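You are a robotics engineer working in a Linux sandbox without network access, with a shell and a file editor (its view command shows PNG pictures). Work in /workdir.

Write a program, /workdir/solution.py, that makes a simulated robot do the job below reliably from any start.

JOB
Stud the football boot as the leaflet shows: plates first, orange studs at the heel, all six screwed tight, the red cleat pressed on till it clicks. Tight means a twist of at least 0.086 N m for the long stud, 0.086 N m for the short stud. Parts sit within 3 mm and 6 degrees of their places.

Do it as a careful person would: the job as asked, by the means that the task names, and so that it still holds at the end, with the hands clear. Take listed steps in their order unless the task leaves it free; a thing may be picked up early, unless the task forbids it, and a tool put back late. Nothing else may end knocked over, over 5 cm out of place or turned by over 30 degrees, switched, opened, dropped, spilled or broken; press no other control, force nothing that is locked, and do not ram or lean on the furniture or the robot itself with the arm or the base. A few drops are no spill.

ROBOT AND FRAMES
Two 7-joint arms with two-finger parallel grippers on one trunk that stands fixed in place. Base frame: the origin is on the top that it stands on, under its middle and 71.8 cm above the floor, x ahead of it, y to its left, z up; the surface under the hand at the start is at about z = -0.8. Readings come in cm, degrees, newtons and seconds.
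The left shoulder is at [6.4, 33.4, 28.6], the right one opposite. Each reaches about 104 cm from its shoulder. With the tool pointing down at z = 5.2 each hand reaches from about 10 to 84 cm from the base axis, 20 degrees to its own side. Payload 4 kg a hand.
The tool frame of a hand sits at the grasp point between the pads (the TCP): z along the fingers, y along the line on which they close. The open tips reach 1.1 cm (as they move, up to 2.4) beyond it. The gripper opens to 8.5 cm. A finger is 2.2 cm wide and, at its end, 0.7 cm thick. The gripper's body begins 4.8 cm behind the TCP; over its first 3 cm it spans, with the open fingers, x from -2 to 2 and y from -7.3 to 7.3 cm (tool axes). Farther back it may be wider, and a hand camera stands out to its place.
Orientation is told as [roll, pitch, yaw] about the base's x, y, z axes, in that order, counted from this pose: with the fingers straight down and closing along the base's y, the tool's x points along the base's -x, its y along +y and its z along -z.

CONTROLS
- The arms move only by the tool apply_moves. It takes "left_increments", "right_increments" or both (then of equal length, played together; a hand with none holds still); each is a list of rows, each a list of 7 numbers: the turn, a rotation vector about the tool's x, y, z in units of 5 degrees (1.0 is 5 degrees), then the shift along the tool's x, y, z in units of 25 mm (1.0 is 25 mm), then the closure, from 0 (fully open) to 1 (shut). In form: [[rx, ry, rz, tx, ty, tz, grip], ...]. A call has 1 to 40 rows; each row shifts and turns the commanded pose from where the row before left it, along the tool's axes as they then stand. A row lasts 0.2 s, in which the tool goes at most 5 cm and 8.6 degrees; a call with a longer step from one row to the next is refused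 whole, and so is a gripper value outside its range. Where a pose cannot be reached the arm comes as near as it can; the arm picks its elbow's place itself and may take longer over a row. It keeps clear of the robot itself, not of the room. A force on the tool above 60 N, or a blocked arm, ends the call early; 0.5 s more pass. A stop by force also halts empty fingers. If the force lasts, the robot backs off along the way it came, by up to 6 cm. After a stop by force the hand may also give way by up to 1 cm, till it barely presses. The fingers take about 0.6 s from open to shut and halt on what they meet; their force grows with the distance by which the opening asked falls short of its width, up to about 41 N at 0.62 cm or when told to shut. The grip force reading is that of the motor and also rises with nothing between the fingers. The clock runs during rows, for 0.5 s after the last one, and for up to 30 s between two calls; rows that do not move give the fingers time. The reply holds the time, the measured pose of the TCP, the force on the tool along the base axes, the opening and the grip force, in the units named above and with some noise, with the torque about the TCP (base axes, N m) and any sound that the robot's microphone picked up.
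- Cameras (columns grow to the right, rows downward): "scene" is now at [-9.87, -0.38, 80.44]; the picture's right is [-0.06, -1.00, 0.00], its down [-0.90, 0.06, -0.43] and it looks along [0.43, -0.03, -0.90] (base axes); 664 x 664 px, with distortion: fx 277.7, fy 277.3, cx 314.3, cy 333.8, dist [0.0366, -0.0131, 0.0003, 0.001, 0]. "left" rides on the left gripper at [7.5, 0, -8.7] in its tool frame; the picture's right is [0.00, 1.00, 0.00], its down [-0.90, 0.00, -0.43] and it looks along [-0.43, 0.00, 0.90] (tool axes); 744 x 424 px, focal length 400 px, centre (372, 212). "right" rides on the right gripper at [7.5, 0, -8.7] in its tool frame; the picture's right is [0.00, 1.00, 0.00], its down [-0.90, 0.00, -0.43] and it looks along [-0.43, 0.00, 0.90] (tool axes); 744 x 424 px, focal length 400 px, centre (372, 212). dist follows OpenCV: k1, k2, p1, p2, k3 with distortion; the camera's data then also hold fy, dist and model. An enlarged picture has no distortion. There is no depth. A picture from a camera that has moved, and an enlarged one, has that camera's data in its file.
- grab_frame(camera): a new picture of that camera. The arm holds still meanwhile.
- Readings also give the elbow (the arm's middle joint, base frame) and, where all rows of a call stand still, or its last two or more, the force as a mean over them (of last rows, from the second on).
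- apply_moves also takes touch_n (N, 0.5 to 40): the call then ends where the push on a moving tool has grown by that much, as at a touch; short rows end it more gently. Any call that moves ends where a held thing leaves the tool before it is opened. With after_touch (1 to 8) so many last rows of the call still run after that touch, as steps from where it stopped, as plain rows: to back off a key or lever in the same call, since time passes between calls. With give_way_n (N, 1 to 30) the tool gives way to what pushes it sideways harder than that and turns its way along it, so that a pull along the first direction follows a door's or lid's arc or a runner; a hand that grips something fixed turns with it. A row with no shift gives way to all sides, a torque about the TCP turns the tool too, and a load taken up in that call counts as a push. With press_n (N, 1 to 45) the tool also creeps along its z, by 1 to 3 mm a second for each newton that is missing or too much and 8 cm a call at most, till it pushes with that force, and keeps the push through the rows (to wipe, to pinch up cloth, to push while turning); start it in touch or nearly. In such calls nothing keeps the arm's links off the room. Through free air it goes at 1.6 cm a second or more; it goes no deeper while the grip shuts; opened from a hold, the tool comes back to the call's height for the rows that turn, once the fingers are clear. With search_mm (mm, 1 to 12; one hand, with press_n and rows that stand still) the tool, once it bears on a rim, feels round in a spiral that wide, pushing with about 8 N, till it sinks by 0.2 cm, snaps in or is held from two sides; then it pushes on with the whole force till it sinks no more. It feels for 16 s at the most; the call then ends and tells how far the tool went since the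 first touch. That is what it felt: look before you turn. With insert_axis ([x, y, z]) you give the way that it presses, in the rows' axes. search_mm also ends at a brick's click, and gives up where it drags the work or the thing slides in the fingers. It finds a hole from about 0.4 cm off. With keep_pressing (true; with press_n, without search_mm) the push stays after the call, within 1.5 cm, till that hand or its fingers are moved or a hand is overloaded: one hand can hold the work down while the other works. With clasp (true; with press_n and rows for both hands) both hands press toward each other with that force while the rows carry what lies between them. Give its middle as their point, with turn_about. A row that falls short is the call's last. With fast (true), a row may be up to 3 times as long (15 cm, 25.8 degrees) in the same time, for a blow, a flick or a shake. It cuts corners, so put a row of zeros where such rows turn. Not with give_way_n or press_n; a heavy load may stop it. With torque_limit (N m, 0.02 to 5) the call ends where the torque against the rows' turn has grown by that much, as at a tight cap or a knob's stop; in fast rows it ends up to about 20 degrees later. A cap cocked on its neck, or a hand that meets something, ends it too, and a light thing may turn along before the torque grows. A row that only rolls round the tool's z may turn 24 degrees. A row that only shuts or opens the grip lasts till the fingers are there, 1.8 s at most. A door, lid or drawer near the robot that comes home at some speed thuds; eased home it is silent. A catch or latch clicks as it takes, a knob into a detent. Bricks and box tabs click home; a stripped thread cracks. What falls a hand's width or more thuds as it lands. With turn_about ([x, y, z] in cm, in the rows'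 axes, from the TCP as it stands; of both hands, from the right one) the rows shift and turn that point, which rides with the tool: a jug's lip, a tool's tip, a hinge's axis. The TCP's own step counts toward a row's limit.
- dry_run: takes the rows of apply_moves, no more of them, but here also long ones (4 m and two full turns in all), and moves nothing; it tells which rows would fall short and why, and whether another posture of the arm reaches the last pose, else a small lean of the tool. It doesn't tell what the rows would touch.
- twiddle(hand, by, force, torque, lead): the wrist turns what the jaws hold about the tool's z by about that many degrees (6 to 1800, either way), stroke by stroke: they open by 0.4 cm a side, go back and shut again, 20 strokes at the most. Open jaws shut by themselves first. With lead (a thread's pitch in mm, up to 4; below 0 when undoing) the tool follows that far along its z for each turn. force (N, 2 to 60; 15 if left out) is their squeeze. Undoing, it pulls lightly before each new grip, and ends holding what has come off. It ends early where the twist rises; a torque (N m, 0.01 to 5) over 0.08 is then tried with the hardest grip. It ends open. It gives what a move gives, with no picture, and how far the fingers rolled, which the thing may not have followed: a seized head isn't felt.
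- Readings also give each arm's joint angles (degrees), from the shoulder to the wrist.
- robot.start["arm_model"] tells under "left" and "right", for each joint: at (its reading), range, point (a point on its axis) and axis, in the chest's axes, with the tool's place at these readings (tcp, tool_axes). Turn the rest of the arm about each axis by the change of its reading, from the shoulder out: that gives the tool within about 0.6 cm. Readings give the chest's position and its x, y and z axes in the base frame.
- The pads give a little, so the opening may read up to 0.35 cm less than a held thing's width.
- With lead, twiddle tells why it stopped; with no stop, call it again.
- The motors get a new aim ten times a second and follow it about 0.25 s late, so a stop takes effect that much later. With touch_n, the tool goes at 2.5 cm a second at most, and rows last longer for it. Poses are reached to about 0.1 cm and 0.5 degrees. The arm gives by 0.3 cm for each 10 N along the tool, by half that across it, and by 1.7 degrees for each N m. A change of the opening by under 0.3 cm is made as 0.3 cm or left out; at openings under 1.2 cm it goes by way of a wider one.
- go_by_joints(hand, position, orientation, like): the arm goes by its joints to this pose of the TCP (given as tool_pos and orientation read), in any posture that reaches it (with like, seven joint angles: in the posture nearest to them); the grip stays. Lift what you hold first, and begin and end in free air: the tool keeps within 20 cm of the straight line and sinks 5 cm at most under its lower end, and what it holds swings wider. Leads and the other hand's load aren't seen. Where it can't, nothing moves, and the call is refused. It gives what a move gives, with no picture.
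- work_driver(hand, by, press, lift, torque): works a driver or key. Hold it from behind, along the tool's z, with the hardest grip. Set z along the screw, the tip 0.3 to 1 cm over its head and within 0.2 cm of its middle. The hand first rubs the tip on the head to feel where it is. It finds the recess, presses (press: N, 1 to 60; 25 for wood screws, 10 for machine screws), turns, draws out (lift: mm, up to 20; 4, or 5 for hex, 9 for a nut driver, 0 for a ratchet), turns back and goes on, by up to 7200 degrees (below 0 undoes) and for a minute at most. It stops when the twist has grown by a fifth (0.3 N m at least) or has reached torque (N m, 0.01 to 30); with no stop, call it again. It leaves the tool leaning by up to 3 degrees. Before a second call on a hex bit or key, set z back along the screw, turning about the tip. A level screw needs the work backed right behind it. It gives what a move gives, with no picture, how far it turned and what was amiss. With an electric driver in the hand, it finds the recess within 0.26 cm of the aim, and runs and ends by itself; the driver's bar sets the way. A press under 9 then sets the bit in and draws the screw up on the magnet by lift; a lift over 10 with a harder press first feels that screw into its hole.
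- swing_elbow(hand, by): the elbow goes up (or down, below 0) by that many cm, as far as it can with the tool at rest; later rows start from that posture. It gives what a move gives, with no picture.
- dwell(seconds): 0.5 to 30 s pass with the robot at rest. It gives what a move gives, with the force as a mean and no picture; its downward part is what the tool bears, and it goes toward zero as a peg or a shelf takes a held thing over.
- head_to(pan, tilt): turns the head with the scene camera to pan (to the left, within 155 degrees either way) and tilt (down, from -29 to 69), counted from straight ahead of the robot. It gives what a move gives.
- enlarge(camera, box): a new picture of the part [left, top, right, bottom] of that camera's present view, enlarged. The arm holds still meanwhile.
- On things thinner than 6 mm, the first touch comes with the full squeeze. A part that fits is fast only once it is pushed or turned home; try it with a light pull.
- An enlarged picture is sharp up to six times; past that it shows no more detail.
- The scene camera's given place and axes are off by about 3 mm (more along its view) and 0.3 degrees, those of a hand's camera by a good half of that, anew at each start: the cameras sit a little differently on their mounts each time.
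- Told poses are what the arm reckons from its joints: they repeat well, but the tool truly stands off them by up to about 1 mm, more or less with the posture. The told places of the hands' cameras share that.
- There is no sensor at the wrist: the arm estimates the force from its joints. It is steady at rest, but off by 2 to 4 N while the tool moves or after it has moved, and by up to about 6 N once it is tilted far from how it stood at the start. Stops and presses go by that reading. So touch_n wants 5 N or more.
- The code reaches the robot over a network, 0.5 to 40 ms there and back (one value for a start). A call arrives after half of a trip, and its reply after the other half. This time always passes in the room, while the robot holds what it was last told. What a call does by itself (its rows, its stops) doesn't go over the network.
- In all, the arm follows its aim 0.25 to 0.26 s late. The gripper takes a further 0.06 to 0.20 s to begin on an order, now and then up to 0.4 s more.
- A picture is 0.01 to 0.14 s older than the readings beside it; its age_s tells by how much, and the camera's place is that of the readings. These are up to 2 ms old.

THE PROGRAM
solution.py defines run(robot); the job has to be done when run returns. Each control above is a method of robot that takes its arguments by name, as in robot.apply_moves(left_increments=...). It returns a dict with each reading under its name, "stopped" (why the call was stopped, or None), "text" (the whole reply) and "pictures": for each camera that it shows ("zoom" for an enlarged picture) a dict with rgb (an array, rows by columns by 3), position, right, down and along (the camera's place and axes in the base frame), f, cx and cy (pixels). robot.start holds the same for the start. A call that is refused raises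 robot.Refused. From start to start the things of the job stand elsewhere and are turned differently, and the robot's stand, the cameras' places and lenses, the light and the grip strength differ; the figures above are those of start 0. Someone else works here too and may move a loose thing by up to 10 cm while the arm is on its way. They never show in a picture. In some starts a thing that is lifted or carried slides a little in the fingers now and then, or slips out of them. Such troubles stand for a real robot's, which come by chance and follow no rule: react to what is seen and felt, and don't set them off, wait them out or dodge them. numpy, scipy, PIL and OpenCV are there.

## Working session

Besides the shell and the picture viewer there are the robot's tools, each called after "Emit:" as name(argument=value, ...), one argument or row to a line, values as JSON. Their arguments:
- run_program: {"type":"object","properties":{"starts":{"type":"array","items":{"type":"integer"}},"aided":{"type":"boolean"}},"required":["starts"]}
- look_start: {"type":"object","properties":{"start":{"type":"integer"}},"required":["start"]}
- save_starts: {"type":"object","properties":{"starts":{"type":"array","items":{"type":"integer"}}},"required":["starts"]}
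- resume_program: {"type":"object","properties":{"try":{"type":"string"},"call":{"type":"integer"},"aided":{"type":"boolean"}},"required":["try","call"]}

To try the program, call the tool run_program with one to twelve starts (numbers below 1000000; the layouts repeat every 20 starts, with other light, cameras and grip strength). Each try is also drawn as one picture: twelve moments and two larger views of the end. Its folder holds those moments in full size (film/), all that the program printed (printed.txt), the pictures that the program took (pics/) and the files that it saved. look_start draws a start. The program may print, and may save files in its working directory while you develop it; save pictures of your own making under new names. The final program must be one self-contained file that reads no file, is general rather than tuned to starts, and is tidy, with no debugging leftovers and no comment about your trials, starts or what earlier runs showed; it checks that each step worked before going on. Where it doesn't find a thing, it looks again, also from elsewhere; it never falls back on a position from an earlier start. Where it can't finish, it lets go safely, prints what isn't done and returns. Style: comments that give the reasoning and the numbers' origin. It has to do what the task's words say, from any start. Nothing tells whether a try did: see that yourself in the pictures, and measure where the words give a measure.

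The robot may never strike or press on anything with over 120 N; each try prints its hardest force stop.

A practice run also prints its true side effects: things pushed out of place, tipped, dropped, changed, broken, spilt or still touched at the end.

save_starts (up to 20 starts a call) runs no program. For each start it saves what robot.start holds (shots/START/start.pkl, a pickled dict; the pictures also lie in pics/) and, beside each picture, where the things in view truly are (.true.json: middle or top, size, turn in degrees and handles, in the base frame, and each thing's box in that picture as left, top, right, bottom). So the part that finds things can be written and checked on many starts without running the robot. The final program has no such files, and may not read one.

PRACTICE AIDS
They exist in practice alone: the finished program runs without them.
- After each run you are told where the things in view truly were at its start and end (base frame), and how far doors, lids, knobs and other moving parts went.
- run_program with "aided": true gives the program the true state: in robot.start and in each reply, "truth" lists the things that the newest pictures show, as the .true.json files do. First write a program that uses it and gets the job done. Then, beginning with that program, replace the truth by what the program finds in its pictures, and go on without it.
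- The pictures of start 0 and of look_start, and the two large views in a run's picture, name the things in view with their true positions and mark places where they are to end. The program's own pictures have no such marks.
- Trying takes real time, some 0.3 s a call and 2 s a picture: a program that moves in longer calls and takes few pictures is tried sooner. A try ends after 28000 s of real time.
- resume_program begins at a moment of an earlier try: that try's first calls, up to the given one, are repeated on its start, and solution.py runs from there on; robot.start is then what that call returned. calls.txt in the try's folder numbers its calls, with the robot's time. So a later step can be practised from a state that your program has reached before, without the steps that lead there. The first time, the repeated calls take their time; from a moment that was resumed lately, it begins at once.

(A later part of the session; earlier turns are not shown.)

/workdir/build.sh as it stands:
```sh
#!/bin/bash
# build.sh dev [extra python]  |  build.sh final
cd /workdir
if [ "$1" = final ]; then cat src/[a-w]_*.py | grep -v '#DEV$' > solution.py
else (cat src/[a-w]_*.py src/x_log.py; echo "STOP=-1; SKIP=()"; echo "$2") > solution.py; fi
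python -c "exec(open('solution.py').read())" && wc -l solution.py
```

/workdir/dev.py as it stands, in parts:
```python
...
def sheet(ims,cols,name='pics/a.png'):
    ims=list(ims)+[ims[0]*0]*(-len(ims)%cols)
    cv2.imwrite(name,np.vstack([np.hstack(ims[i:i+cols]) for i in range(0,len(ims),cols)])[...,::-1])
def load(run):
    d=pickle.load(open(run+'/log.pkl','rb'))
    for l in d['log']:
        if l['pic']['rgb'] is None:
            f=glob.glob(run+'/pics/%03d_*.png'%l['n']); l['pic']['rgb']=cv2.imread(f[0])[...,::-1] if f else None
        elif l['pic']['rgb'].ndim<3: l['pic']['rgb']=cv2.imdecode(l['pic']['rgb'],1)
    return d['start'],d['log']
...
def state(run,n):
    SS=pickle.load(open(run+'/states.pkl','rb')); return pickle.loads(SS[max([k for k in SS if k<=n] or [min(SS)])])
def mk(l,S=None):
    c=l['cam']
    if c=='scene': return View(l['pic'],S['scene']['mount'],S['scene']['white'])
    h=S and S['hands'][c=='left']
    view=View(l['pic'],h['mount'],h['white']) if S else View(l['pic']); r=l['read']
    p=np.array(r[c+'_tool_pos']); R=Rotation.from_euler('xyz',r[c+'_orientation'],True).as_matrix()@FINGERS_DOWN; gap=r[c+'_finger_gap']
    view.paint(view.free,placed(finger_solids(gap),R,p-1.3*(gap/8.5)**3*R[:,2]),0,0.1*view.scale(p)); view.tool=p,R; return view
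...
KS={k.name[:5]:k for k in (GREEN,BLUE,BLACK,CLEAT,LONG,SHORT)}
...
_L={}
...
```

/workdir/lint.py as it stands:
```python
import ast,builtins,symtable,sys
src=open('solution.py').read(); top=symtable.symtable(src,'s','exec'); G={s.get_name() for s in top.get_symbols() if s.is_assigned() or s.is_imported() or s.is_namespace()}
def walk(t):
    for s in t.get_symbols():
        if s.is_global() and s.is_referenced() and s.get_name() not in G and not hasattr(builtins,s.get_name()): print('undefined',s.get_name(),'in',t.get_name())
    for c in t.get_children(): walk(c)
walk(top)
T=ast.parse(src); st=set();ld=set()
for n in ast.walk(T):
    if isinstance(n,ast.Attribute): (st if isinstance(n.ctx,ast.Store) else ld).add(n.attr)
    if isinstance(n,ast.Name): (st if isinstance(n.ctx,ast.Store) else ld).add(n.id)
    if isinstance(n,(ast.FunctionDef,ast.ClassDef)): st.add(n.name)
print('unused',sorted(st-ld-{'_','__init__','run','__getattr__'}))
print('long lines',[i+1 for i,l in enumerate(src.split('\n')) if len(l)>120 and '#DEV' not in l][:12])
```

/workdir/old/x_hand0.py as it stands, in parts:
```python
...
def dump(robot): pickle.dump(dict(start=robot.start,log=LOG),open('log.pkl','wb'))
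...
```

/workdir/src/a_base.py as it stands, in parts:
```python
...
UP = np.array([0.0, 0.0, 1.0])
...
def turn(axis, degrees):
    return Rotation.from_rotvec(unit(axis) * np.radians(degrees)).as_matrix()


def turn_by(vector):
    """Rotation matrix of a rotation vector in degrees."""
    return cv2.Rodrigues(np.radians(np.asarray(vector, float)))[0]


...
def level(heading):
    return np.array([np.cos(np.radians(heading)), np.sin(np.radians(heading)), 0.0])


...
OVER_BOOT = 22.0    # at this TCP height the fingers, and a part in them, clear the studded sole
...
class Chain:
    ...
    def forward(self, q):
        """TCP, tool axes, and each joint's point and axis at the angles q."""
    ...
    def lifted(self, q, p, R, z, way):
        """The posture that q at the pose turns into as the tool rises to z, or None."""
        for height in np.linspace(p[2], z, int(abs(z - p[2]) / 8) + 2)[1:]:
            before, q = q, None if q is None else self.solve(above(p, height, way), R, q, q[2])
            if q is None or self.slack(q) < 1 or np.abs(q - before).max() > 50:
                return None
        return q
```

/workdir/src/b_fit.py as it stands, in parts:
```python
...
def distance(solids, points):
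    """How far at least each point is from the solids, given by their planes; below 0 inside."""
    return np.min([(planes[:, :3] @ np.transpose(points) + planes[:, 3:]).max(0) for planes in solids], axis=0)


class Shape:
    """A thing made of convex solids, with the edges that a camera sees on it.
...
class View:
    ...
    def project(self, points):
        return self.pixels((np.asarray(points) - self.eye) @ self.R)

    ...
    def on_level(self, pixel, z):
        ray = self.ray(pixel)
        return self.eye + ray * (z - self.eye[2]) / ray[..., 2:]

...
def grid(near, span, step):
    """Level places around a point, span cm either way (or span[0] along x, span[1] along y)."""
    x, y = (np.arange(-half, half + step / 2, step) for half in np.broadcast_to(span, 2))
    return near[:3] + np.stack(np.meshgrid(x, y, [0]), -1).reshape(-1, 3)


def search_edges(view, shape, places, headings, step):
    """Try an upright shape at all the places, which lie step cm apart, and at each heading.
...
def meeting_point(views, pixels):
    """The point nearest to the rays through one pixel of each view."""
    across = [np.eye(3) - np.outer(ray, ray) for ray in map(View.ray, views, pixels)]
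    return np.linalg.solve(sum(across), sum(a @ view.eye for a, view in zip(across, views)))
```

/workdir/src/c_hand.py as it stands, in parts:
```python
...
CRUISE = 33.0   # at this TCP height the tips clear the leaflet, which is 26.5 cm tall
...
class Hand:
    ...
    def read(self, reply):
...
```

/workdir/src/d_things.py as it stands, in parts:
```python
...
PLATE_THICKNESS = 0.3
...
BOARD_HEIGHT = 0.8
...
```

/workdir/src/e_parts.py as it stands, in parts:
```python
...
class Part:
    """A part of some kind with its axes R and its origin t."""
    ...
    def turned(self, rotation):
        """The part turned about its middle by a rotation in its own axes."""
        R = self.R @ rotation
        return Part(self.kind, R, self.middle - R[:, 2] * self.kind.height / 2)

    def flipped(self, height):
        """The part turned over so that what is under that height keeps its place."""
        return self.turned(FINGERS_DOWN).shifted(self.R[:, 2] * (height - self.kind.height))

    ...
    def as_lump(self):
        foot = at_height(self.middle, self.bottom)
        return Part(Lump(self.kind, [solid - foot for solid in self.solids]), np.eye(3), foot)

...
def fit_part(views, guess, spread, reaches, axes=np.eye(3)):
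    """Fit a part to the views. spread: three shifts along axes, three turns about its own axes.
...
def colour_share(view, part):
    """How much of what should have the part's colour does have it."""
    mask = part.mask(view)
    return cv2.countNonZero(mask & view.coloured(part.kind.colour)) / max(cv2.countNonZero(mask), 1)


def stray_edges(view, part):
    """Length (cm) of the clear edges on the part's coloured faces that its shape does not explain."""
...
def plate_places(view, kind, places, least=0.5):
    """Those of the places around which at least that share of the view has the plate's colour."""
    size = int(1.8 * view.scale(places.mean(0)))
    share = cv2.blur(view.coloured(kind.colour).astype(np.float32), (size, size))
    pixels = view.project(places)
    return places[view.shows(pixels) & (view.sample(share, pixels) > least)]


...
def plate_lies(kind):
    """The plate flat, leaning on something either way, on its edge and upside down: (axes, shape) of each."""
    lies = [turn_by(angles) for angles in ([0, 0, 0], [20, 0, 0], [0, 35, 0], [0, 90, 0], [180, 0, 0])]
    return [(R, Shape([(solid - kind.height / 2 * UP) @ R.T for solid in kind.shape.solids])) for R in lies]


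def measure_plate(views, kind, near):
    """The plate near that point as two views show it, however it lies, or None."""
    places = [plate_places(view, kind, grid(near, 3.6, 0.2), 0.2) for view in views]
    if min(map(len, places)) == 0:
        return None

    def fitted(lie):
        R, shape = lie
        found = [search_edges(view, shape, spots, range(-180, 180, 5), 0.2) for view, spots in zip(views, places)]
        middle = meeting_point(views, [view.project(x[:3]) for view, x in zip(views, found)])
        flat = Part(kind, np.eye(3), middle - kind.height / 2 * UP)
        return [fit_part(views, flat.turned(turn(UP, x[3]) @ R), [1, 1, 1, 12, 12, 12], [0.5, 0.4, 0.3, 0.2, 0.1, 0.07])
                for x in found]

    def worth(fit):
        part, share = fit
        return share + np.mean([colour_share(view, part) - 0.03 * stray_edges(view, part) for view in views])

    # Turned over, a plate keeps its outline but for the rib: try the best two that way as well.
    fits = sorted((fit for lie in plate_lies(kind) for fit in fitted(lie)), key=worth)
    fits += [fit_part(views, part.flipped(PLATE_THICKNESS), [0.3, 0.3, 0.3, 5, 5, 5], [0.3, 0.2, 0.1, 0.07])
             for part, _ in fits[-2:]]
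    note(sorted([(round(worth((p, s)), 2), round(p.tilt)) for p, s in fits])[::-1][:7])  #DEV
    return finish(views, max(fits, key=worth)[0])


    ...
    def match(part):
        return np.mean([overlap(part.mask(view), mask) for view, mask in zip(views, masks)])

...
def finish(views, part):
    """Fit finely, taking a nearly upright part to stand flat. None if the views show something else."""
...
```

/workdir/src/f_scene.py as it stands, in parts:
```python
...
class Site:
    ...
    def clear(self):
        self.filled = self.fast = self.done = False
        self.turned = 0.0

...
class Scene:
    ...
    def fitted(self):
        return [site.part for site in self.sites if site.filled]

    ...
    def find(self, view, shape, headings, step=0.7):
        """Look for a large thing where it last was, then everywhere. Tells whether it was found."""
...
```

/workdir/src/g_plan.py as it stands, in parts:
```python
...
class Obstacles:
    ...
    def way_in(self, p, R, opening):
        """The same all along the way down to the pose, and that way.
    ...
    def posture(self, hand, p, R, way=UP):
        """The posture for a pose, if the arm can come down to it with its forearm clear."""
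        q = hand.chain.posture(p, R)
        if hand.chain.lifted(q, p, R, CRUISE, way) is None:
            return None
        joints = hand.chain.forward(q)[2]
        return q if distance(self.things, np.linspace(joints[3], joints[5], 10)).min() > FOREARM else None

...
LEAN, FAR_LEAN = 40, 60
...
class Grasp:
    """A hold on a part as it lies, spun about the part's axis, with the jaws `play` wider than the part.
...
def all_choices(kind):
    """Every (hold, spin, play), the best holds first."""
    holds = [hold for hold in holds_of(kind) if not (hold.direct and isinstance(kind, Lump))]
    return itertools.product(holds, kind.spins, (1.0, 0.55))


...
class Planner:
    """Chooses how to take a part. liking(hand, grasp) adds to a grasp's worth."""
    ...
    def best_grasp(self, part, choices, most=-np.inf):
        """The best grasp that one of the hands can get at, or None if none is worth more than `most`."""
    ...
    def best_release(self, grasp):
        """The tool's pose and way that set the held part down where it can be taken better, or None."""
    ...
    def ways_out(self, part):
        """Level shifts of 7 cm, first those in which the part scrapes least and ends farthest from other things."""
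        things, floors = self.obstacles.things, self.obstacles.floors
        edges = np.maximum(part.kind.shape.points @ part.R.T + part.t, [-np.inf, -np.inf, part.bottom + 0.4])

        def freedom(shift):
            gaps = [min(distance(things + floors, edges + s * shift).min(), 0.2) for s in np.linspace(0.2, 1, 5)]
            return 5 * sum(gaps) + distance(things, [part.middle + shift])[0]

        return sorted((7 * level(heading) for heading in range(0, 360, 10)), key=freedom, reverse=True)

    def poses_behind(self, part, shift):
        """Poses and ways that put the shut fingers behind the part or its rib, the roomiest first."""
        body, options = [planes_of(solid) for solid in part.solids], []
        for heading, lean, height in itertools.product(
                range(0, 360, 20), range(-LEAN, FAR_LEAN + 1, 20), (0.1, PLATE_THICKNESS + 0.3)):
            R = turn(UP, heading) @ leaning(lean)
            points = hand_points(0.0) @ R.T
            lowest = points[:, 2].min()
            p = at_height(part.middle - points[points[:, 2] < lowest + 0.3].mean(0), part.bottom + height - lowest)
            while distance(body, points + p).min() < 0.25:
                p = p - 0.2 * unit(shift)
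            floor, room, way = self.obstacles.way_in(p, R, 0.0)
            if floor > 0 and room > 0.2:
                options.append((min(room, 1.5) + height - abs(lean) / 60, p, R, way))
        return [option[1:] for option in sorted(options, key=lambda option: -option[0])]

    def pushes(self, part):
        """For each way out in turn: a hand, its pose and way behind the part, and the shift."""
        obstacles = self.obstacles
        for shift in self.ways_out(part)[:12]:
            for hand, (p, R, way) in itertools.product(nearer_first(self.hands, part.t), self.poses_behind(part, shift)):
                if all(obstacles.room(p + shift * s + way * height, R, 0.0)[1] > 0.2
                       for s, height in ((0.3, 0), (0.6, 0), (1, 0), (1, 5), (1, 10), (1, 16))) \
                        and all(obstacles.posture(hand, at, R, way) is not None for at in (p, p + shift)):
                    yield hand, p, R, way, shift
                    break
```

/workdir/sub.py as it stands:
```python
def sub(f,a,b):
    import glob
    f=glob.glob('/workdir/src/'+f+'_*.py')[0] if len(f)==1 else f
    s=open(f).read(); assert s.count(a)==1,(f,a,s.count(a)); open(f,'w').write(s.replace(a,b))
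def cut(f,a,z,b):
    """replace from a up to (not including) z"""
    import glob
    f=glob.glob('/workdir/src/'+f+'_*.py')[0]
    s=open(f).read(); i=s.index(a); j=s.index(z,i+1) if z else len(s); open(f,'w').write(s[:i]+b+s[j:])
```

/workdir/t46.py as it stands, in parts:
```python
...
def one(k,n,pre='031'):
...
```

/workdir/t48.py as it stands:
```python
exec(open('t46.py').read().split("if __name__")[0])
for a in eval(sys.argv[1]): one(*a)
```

View /workdir/pics/a.png

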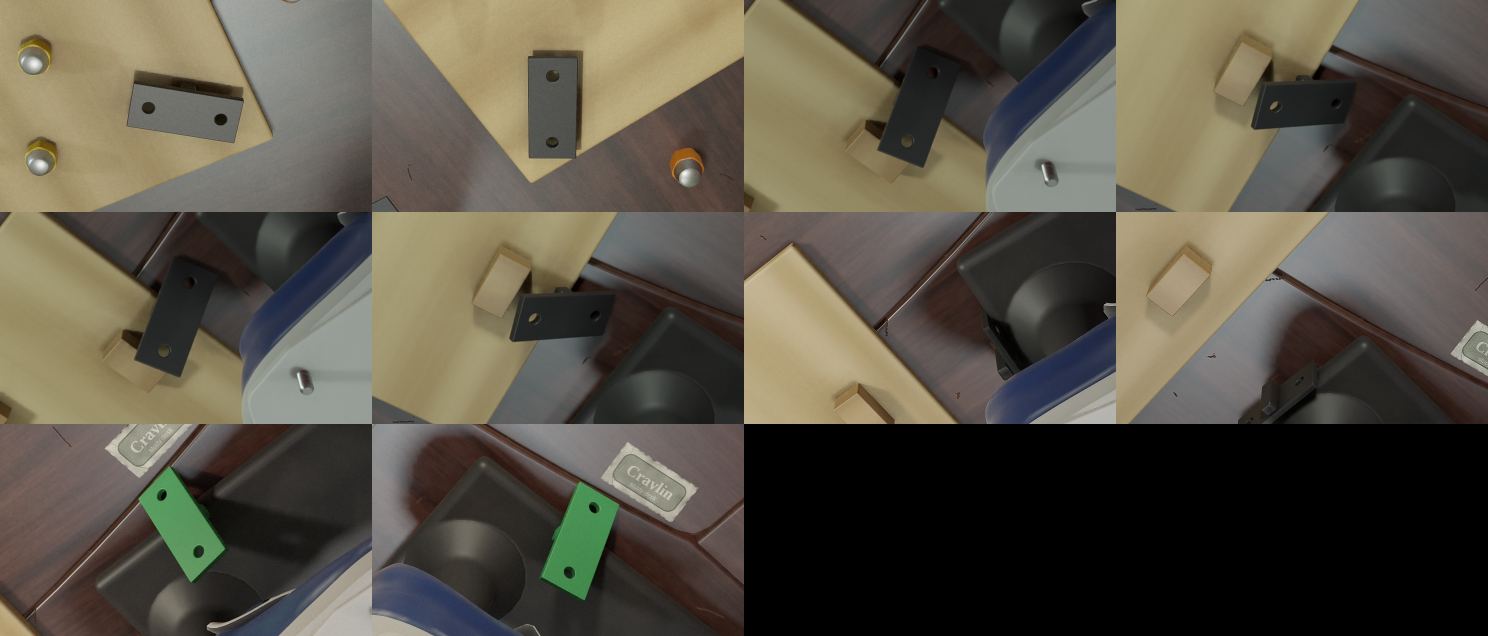

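```bash
cd /workdir && cat > t54.py <<'E'
exec(open('dev.py').read())
def note(*a): pass
def views_of(run,n):
    run='runs/'+run
    if run not in _L: _L[run]=load(run)
    st,L=_L[run]; S=state(run,n)
    M=[l for l in L if l['n']<=n and l['tag'].startswith('measure')][-2:]; kind=KS[M[0]['tag'][8:13]]
    V=[mk(l,S) for l in M]; at=meeting_point(V,[np.array(v.free.shape[::-1])/2 for v in V])
    T=[t for l in M for t in l['truth'] or [] if t['name'].startswith(kind.name.split()[0]+' stud')]
    return V,kind,at,T and T[0]
if __name__=='__main__':
  for run,n in eval(sys.argv[1]):
    V,kind,near,T=views_of(run,n); print(run,n,np.round(near,1),T and (T['centre'],T['yaw'],T['tilt']))
    places=[plate_places(v,kind,grid(near,3.6,0.2),0.2) for v in V]; print([len(p) for p in places], [np.round(v.on_level(v.project(T['centre']),near[2])-near,1)[:2] for v in V] if T else '')
    for R,shape in plate_lies(kind):
        found=[search_edges(v,shape,s,range(-180,180,5),0.2) for v,s in zip(V,places)]
        print('  ',[np.round(np.r_[(x[:2]-near[:2]),x[3]],1) for x in found])
E
python t54.py "[('033_start201',405),('033_start206',449),('033_start206',518),('033_start209',110)]"
```

```text
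033_start201 405 [ 23.4 -27.6   1.2] ([23.1, -27.4, 1.3], -30.0, 180)
[729, 724] [array([-0.3,  0.2]), array([-0.3,  0.1])]
   [array([ 0.2, -2.2, 95. ]), array([ -0.2,  -0.2, -25. ])]
   [array([ -1.6,  -2.4, -85. ]), array([  0. ,   0.2, -25. ])]
   [array([ 0.2, -2.4, 95. ]), array([ -0.2,   0. , 150. ])]
   [array([-0.2, -3.2, 95. ]), array([  1. ,  -1.4, -30. ])]
   [array([ -0.4,  -2.4, -85. ]), array([ -0.2,   0.2, 150. ])]
033_start206 449 [27.2 16.1  0.8] ([27.6, 16.6, 1.4], 26.0, 147)
[882, 888] [array([0.2, 0.7]), array([0.2, 0.3])]
   [array([ 0. ,  0.8, 30. ]), array([  3.6,  -0.4, 100. ])]
   [array([   2.6,   -1.8, -160. ]), array([ 3.4, -0.4, 95. ])]
   [array([  3.4,  -0.6, -80. ]), array([  3.6,  -0.2, -80. ])]
   [array([ 3.2, -0.4, 40. ]), array([   1.8,   -0.2, -150. ])]
   [array([   0.2,    0.6, -150. ]), array([ -3.2,  -1.4, -80. ])]
033_start206 518 [27.1 16.3  0.7] ([27.6, 16.6, 1.4], 26.0, 147)
[880, 878] [array([0.3, 0.5]), array([0.3, 0.1])]
   [array([ 0. ,  0.8, 30. ]), array([  3.6,  -0.4, 100. ])]
   [array([   2.6,   -1.8, -160. ]), array([  3.4,  -0.6, 100. ])]
   [array([  3.6,  -0.8, -80. ]), array([  3.6,  -0.2, -85. ])]
   [array([ 3.2, -0.8, 35. ]), array([   1.8,   -0.4, -150. ])]
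   [array([   0.4,    0.4, -150. ]), array([ -3.6,  -1.6, -80. ])]
033_start209 110 [35.5  3.8 -0.5] ([36.3, 3.0, 1.4], -82.0, 128)
[610, 644] [array([ 0.1, -0.2]), array([ 0.1, -1.5])]
   [array([ 0.4,  0. , 80. ]), array([  0.4,  -1.4, 110. ])]
   [array([   1.6,    0.8, -165. ]), array([  0.4,  -1.4, -65. ])]
   [array([   0.2,   -0.2, -100. ]), array([  0.2,  -1.4, 115. ])]
   [array([   3.2,   -0.8, -170. ]), array([   3.4,   -1. , -175. ])]
   [array([ 0.6, -0.2, 80. ]), array([  0.6,  -1.2, 110. ])]
```

```bash
cd /workdir && cat > t55.py <<'E'
exec(open('t54.py').read().split("if __name__")[0])
import os
C=[]
for run in sorted(glob.glob('runs/03[0-3]_*')):
    run=run[5:]; seen=collections.Counter()
    for line in open('runs/'+run+'/notes.txt'):
        m=re.match(r'(\d+) \S+ (\w+ plate) \[(.*?)\] (\S+) (\S+) (\S+)',line)
        if not m: continue
        try: V,kind,near,T=views_of(run,int(m[1]))
        except Exception as e: continue
        if not T or np.linalg.norm((T['centre']-near)[:2])>3.3: continue
        ok=np.linalg.norm(np.array(m[3].split(),float)-T['centre'])<0.5 and float(m[5])>0.4
        if ok and T['tilt']<3: continue
        key=kind.name,tuple(np.round(T['centre'])); seen[key]+=1
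        if seen[key]>2: continue
        for v in V: v.smooth=None
        C.append((run,int(m[1]),kind.name[:5],near,T,V,ok))
    _L.clear()
pickle.dump(C,open('plates.pkl','wb')); print(len(C),sum(c[-1] for c in C))
E
python t55.py
cat > t56.py <<'E'
exec(open('dev.py').read())
def note(*a): pass
if len(sys.argv)>2: exec(open(sys.argv[2]).read())
C=pickle.load(open('plates.pkl','rb'))[int(sys.argv[1])::2]; t0=time.time(); good=0
for run,n,k,near,T,V,ok in C:
    for v in V: v.smooth=cv2.GaussianBlur(v.rgb.astype(np.float32),(0,0),0.9)
    p=measure_plate(V,KS[k],near)
    e=p and np.linalg.norm(p.middle-T['centre']); g=bool(p and e<0.6 and abs(p.tilt-T['tilt'])<12); good+=g
    if not g: print(run,n,k,T['tilt'],ok,p and (round(e,1),round(p.tilt)))
print(good,len(C),round((time.time()-t0)/len(C),1))
E
python t56.py 0 > o1.txt & python t56.py 1 > o2.txt; wait; cat o1.txt o2.txt
```

```text
73 58
030_start205 376 green 0 False None
031_start201 125 green 180 True None
031_start201 428 black 0 False None
031_start219 390 green 180 False None
033_start201 469 black 180 False None
033_start206 449 black 147 False None
033_start209 110 green 128 False None
30 37 3.3
031_start201 362 black 0 False None
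031_start219 425 green 180 False None
033_start201 405 black 180 False None
033_start206 518 black 147 False None
033_start209 151 green 128 False None
31 36 3.3
```

```bash
cd /workdir && cat > v1.py <<'E'
@functools.lru_cache(maxsize=None)
def plate_lies(kind):
    lies = [turn_by([x, y, 0]) for x, y in ((0, 0), (20, 0), (0, 35), (0, 90), (0, 140), (155, 0), (180, 0))]
    return [(R, Shape([(solid - kind.height / 2 * UP) @ R.T for solid in kind.shape.solids])) for R in lies]

def measure_plate(views, kind, near):
    places = [plate_places(view, kind, grid(near, 3.6, 0.2), 0.2) for view in views]
    if min(map(len, places)) == 0:
        return None

    def guesses(R, shape):
        found = [search_edges(view, shape, spots, range(-180, 180, 5), 0.2) for view, spots in zip(views, places)]
        meeting = meeting_point(views, [view.project(x[:3]) for view, x in zip(views, found)])
        return [Part(kind, np.eye(3), middle - kind.height / 2 * UP).turned(turn(UP, x[3]) @ R)
                for x in found for middle in (meeting, x[:3])]

    def worth(fit):
        part, share = fit
        return share + np.mean([colour_share(view, part) - 0.03 * stray_edges(view, part) for view in views])

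    fits = sorted((fit_part(views, guess, [1, 1, 1, 12, 12, 12], [0.5, 0.4, 0.3, 0.2, 0.1, 0.07]) for lie in plate_lies(kind) for guess in guesses(*lie)), key=worth)
    fits += [fit_part(views, part.flipped(PLATE_THICKNESS), [0.3, 0.3, 0.3, 5, 5, 5], [0.3, 0.2, 0.1, 0.07])
             for part, _ in fits[-2:]]
    return finish(views, max(fits, key=worth)[0])
E
python t56.py 0 v1.py > o1.txt & python t56.py 1 v1.py > o2.txt; wait; cat o1.txt o2.txt
python - <<'E'
exec(open('dev.py').read())
C=pickle.load(open('plates.pkl','rb')); ims=[]
for c in C:
    if (c[0][:3],c[1]) in(('030',376),('031',125),('031',428),('031',390)): ims+=[cv2.resize(v.rgb,(372,212),interpolation=cv2.INTER_AREA) for v in c[5]]
sheet(ims,4)
E
```

```text
030_start205 376 green 0 False None
031_start201 428 black 0 False None
031_start219 390 green 180 False None
033_start206 449 black 147 False None
033_start209 110 green 128 False None
32 37 5.3
031_start201 362 black 0 False None
031_start219 425 green 180 False None
033_start206 518 black 147 False None
033_start209 151 green 128 False None
32 36 5.3
```

View /workdir/pics/a.png

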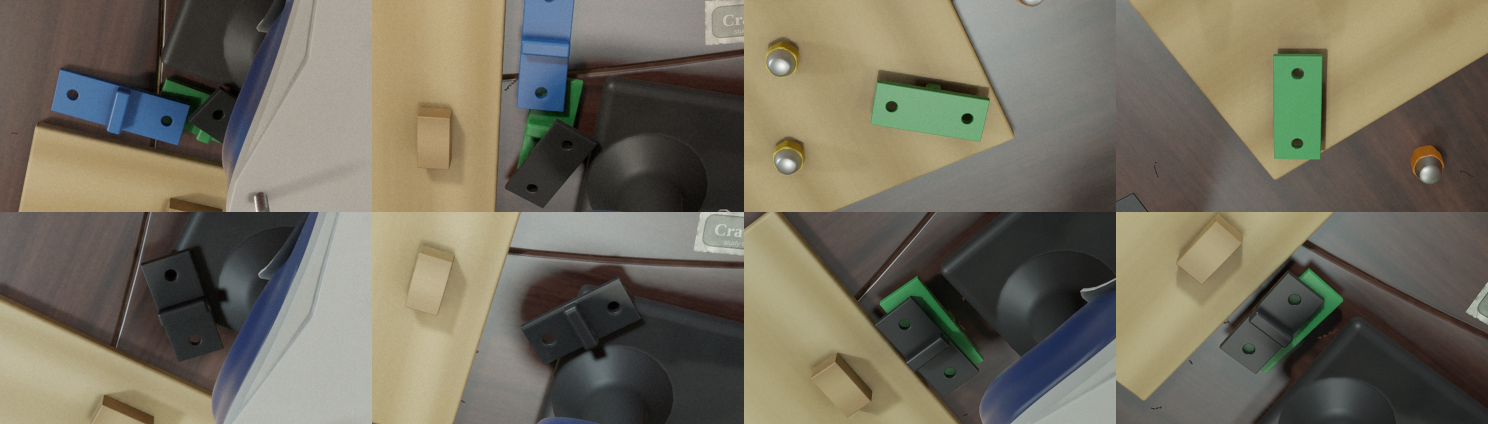

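```bash
cd /workdir && sed 's/(155, 0)/(135, 0), (160, 0), (45, 0)/' v1.py > v2.py
python t56.py 0 v2.py > o1.txt & python t56.py 1 v2.py > o2.txt; wait; cat o1.txt o2.txt
```

```text
030_start205 376 green 0 False None
031_start201 428 black 0 False None
031_start219 390 green 180 False None
34 37 7.0
031_start201 362 black 0 False None
031_start219 425 green 180 False None
033_start206 518 black 147 False None
33 36 6.9
```

```bash
cd /workdir && python - <<'E'
from sub import *
sub('e','''    """The plate flat, leaning on something either way, on its edge and upside down: (axes, shape) of each."""
    lies = [turn_by(angles) for angles in ([0, 0, 0], [20, 0, 0], [0, 35, 0], [0, 90, 0], [180, 0, 0])]
''','''    """The plate with either face up, flat or with one end or one side raised: (axes, shape) of each."""
    lies = [turn([1, 0, 0], tilt) for tilt in (0, 20, 45, 135, 160, 180)] \\
        + [turn([0, 1, 0], tilt) for tilt in (35, 90, 140)]
''')
cut('e','    def fitted(lie):','    def worth(fit):','''    def fitted(R, shape):
        """Start both from where the views agree and, as one may have been misled, from each one's own find."""
        found = [search_edges(view, shape, spots, range(-180, 180, 5), 0.2) for view, spots in zip(views, places)]
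        agreed = meeting_point(views, [view.project(x[:3]) for view, x in zip(views, found)])
        guesses = [Part(kind, np.eye(3), middle - kind.height / 2 * UP).turned(turn(UP, x[3]) @ R)
                   for x in found for middle in (agreed, x[:3])]
        return [fit_part(views, guess, [1, 1, 1, 12, 12, 12], [0.5, 0.4, 0.3, 0.2, 0.1, 0.07]) for guess in guesses]

''')
sub('e','for fit in fitted(lie))','for fit in fitted(*lie))')
E
cat > t57.py <<'E'
exec(open('t46.py').read().split("if __name__")[0])
for a in eval(sys.argv[1]):
    sc,hands,part,V,g=one(*a); pl=Planner(sc,hands,lambda h,g:0); ob=pl.obstacles
    for P in (part,part.as_lump()):
        c=collections.Counter(); seen=set()
        for hold,spin,play in all_choices(P.kind):
            g=Grasp(P,hold,spin,play)
            if g.lean>FAR_LEAN+2 or abs(g.R[2,1])>0.6: continue
            floor,room,way=ob.way_in(g.p,g.R,g.opening)
            if floor<0: c['floor']+=1; continue
            if room<0.1: c['room']+=1; continue
            key=hold.grip,hold.lean,spin
            if key in seen: continue
            seen.add(key)
            for h in hands:
                q=h.chain.posture(g.p,g.R)
                if q is None: c[h.name+' ik']+=1
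                elif h.chain.lifted(q,g.p,g.R,CRUISE,way) is None: c[h.name+' lift%d'%(h.chain.lifted(q,g.p,g.R,OVER_BOOT,way) is None)]+=1
                else:
                    j=h.chain.forward(q)[2]; c[h.name+' fore %d'%min(8,distance(ob.things,np.linspace(j[3],j[5],10)).min())]+=1
        print(dict(c)); g=pl.best_grasp(P,all_choices(P.kind)); print(g and (g.hand.name,g.hold.lean,g.hold.set_lean,g.hold.rest,pl.best_release(g) is not None))
E
python t57.py "[(118,483,'033'),(209,679,'033'),(203,424,'033')]"
```

```text
118 483 green [-11.8  -6.5   0.6] t179/180 err0.1 sh0.94 bot-0.1 d2.8 [] None 4s
{'floor': 1004}
None
{'floor': 88}
None
209 679 black [  2.5 -18.5   0.5] t0/0 err0.1 sh0.92 bot0.1 d4.0 [] None 4s
{'room': 488, 'floor': 664, 'right lift0': 2, 'left ik': 1, 'left lift1': 1}
None
{'room': 8}
None
203 424 black [-11.4   1.4   0.6] t0/0 err0.2 sh0.83 bot0.0 d2.4 [] None 3s
{'room': 154, 'floor': 1018, 'right ik': 2, 'left ik': 2}
None
{'floor': 56}
None
```

```bash
cd /workdir && python - <<'E'
from sub import *
sub('g','Level shifts of 7 cm, first those','Level shifts, first those')
sub('g','''        return sorted((7 * level(heading) for heading in range(0, 360, 10)), key=freedom, reverse=True)''','''        return sorted((length * level(heading) for length in (7, 4) for heading in range(0, 360, 10)),
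                      key=freedom, reverse=True)''')
sub('g','self.ways_out(part)[:12]','self.ways_out(part)[:30]')
sub('g','(0.1, PLATE_THICKNESS + 0.3)):','(0.1, 0.6, BOARD_HEIGHT + 0.15)):')
sub('g','min(room, 1.5) + height - abs(lean) / 60','min(room, 1.5) - 2 * abs(height - 0.5) - abs(lean) / 60')
E
python t48.py "[(118,483,'033'),(209,679,'033'),(203,424,'033'),(219,98),(205,131,'032')]" > o1.txt & python t48.py "[(118,283),(211,282),(219,319),(209,135,'032'),(205,346)]" > o2.txt; wait; cat o1.txt o2.txt
```

```text
118 483 green [-11.8  -6.5   0.6] t179/180 err0.1 sh0.94 bot-0.1 d2.8 [] DRAG right [-5.   1.8 -0.5] z[ 0.  0. -1.]  sh[ 4. -1.] 18s
209 679 black [  2.5 -18.5   0.5] t0/0 err0.1 sh0.92 bot0.1 d4.0 [] None 12s
203 424 black [-11.4   1.4   0.6] t0/0 err0.2 sh0.83 bot0.0 d2.4 [] DRAG left [-1.8 -0.7  1. ] z[-0.3 -0.6 -0.8] s sh[7. 0.] 1s
219 98 green [-12.    3.3   0.6] t179/None err99.0 sh0.91 bot-0.1 d3.0 [] DRAG left [ 4.5 -1.5  0.3] z[-0.3 -0.2 -0.9]  sh[-4.  1.] 1s
205 131 green [-11.4  -1.4   0.5] t0/0 err0.0 sh0.86 bot0.2 d2.4 [] None 11s
118 283 black [-11.2   0.1   1.7] t23/24 err0.1 sh0.78 bot-0.1 d2.2 [] DRAG left [-3.9 -0.1 -0.5] z[-0.3 -0.6 -0.8] s sh[ 4. -1.] 2s
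211 282 black [-12.1   3.7   0.6] t178/180 err0.0 sh0.92 bot-0.2 d3.1 [] DRAG left [-4.1 -0.1  0.9] z[-0.1 -0.6 -0.8] s sh[ 7. -1.] 1s
219 319 black [-12.7   2.8   1.3] t0/0 err0.3 sh0.73 bot0.9 d3.7 [] DRAG left [ 1.1 -1.9  0.6] z[-0.3 -0.6 -0.8] s sh[-5.  4.] 1s
209 135 green [-20.5   7.4   1.4] t172/173 err0.1 sh0.94 bot0.5 d11.2 [] DRAG left [ 4.5 -2.7  0.2] z[ 0.3  0.2 -0.9]  sh[-3.  3.] 19s
205 346 black [-17.9   1.    2.5] t0/0 err0.1 sh0.73 bot2.0 d8.4 [] None 12s
```

```bash
cd /workdir && python lint.py; ./build.sh dev ""; cp -r src old/src_034; df -h . | tail -1; du -sh runs
```

```text
unused []
long lines [1283, 1595, 2228, 2231, 2234, 2245, 2249, 2251, 2261]
2290 solution.py
/dev/vda        252G   12G   70G  15% /
10G	runs
```

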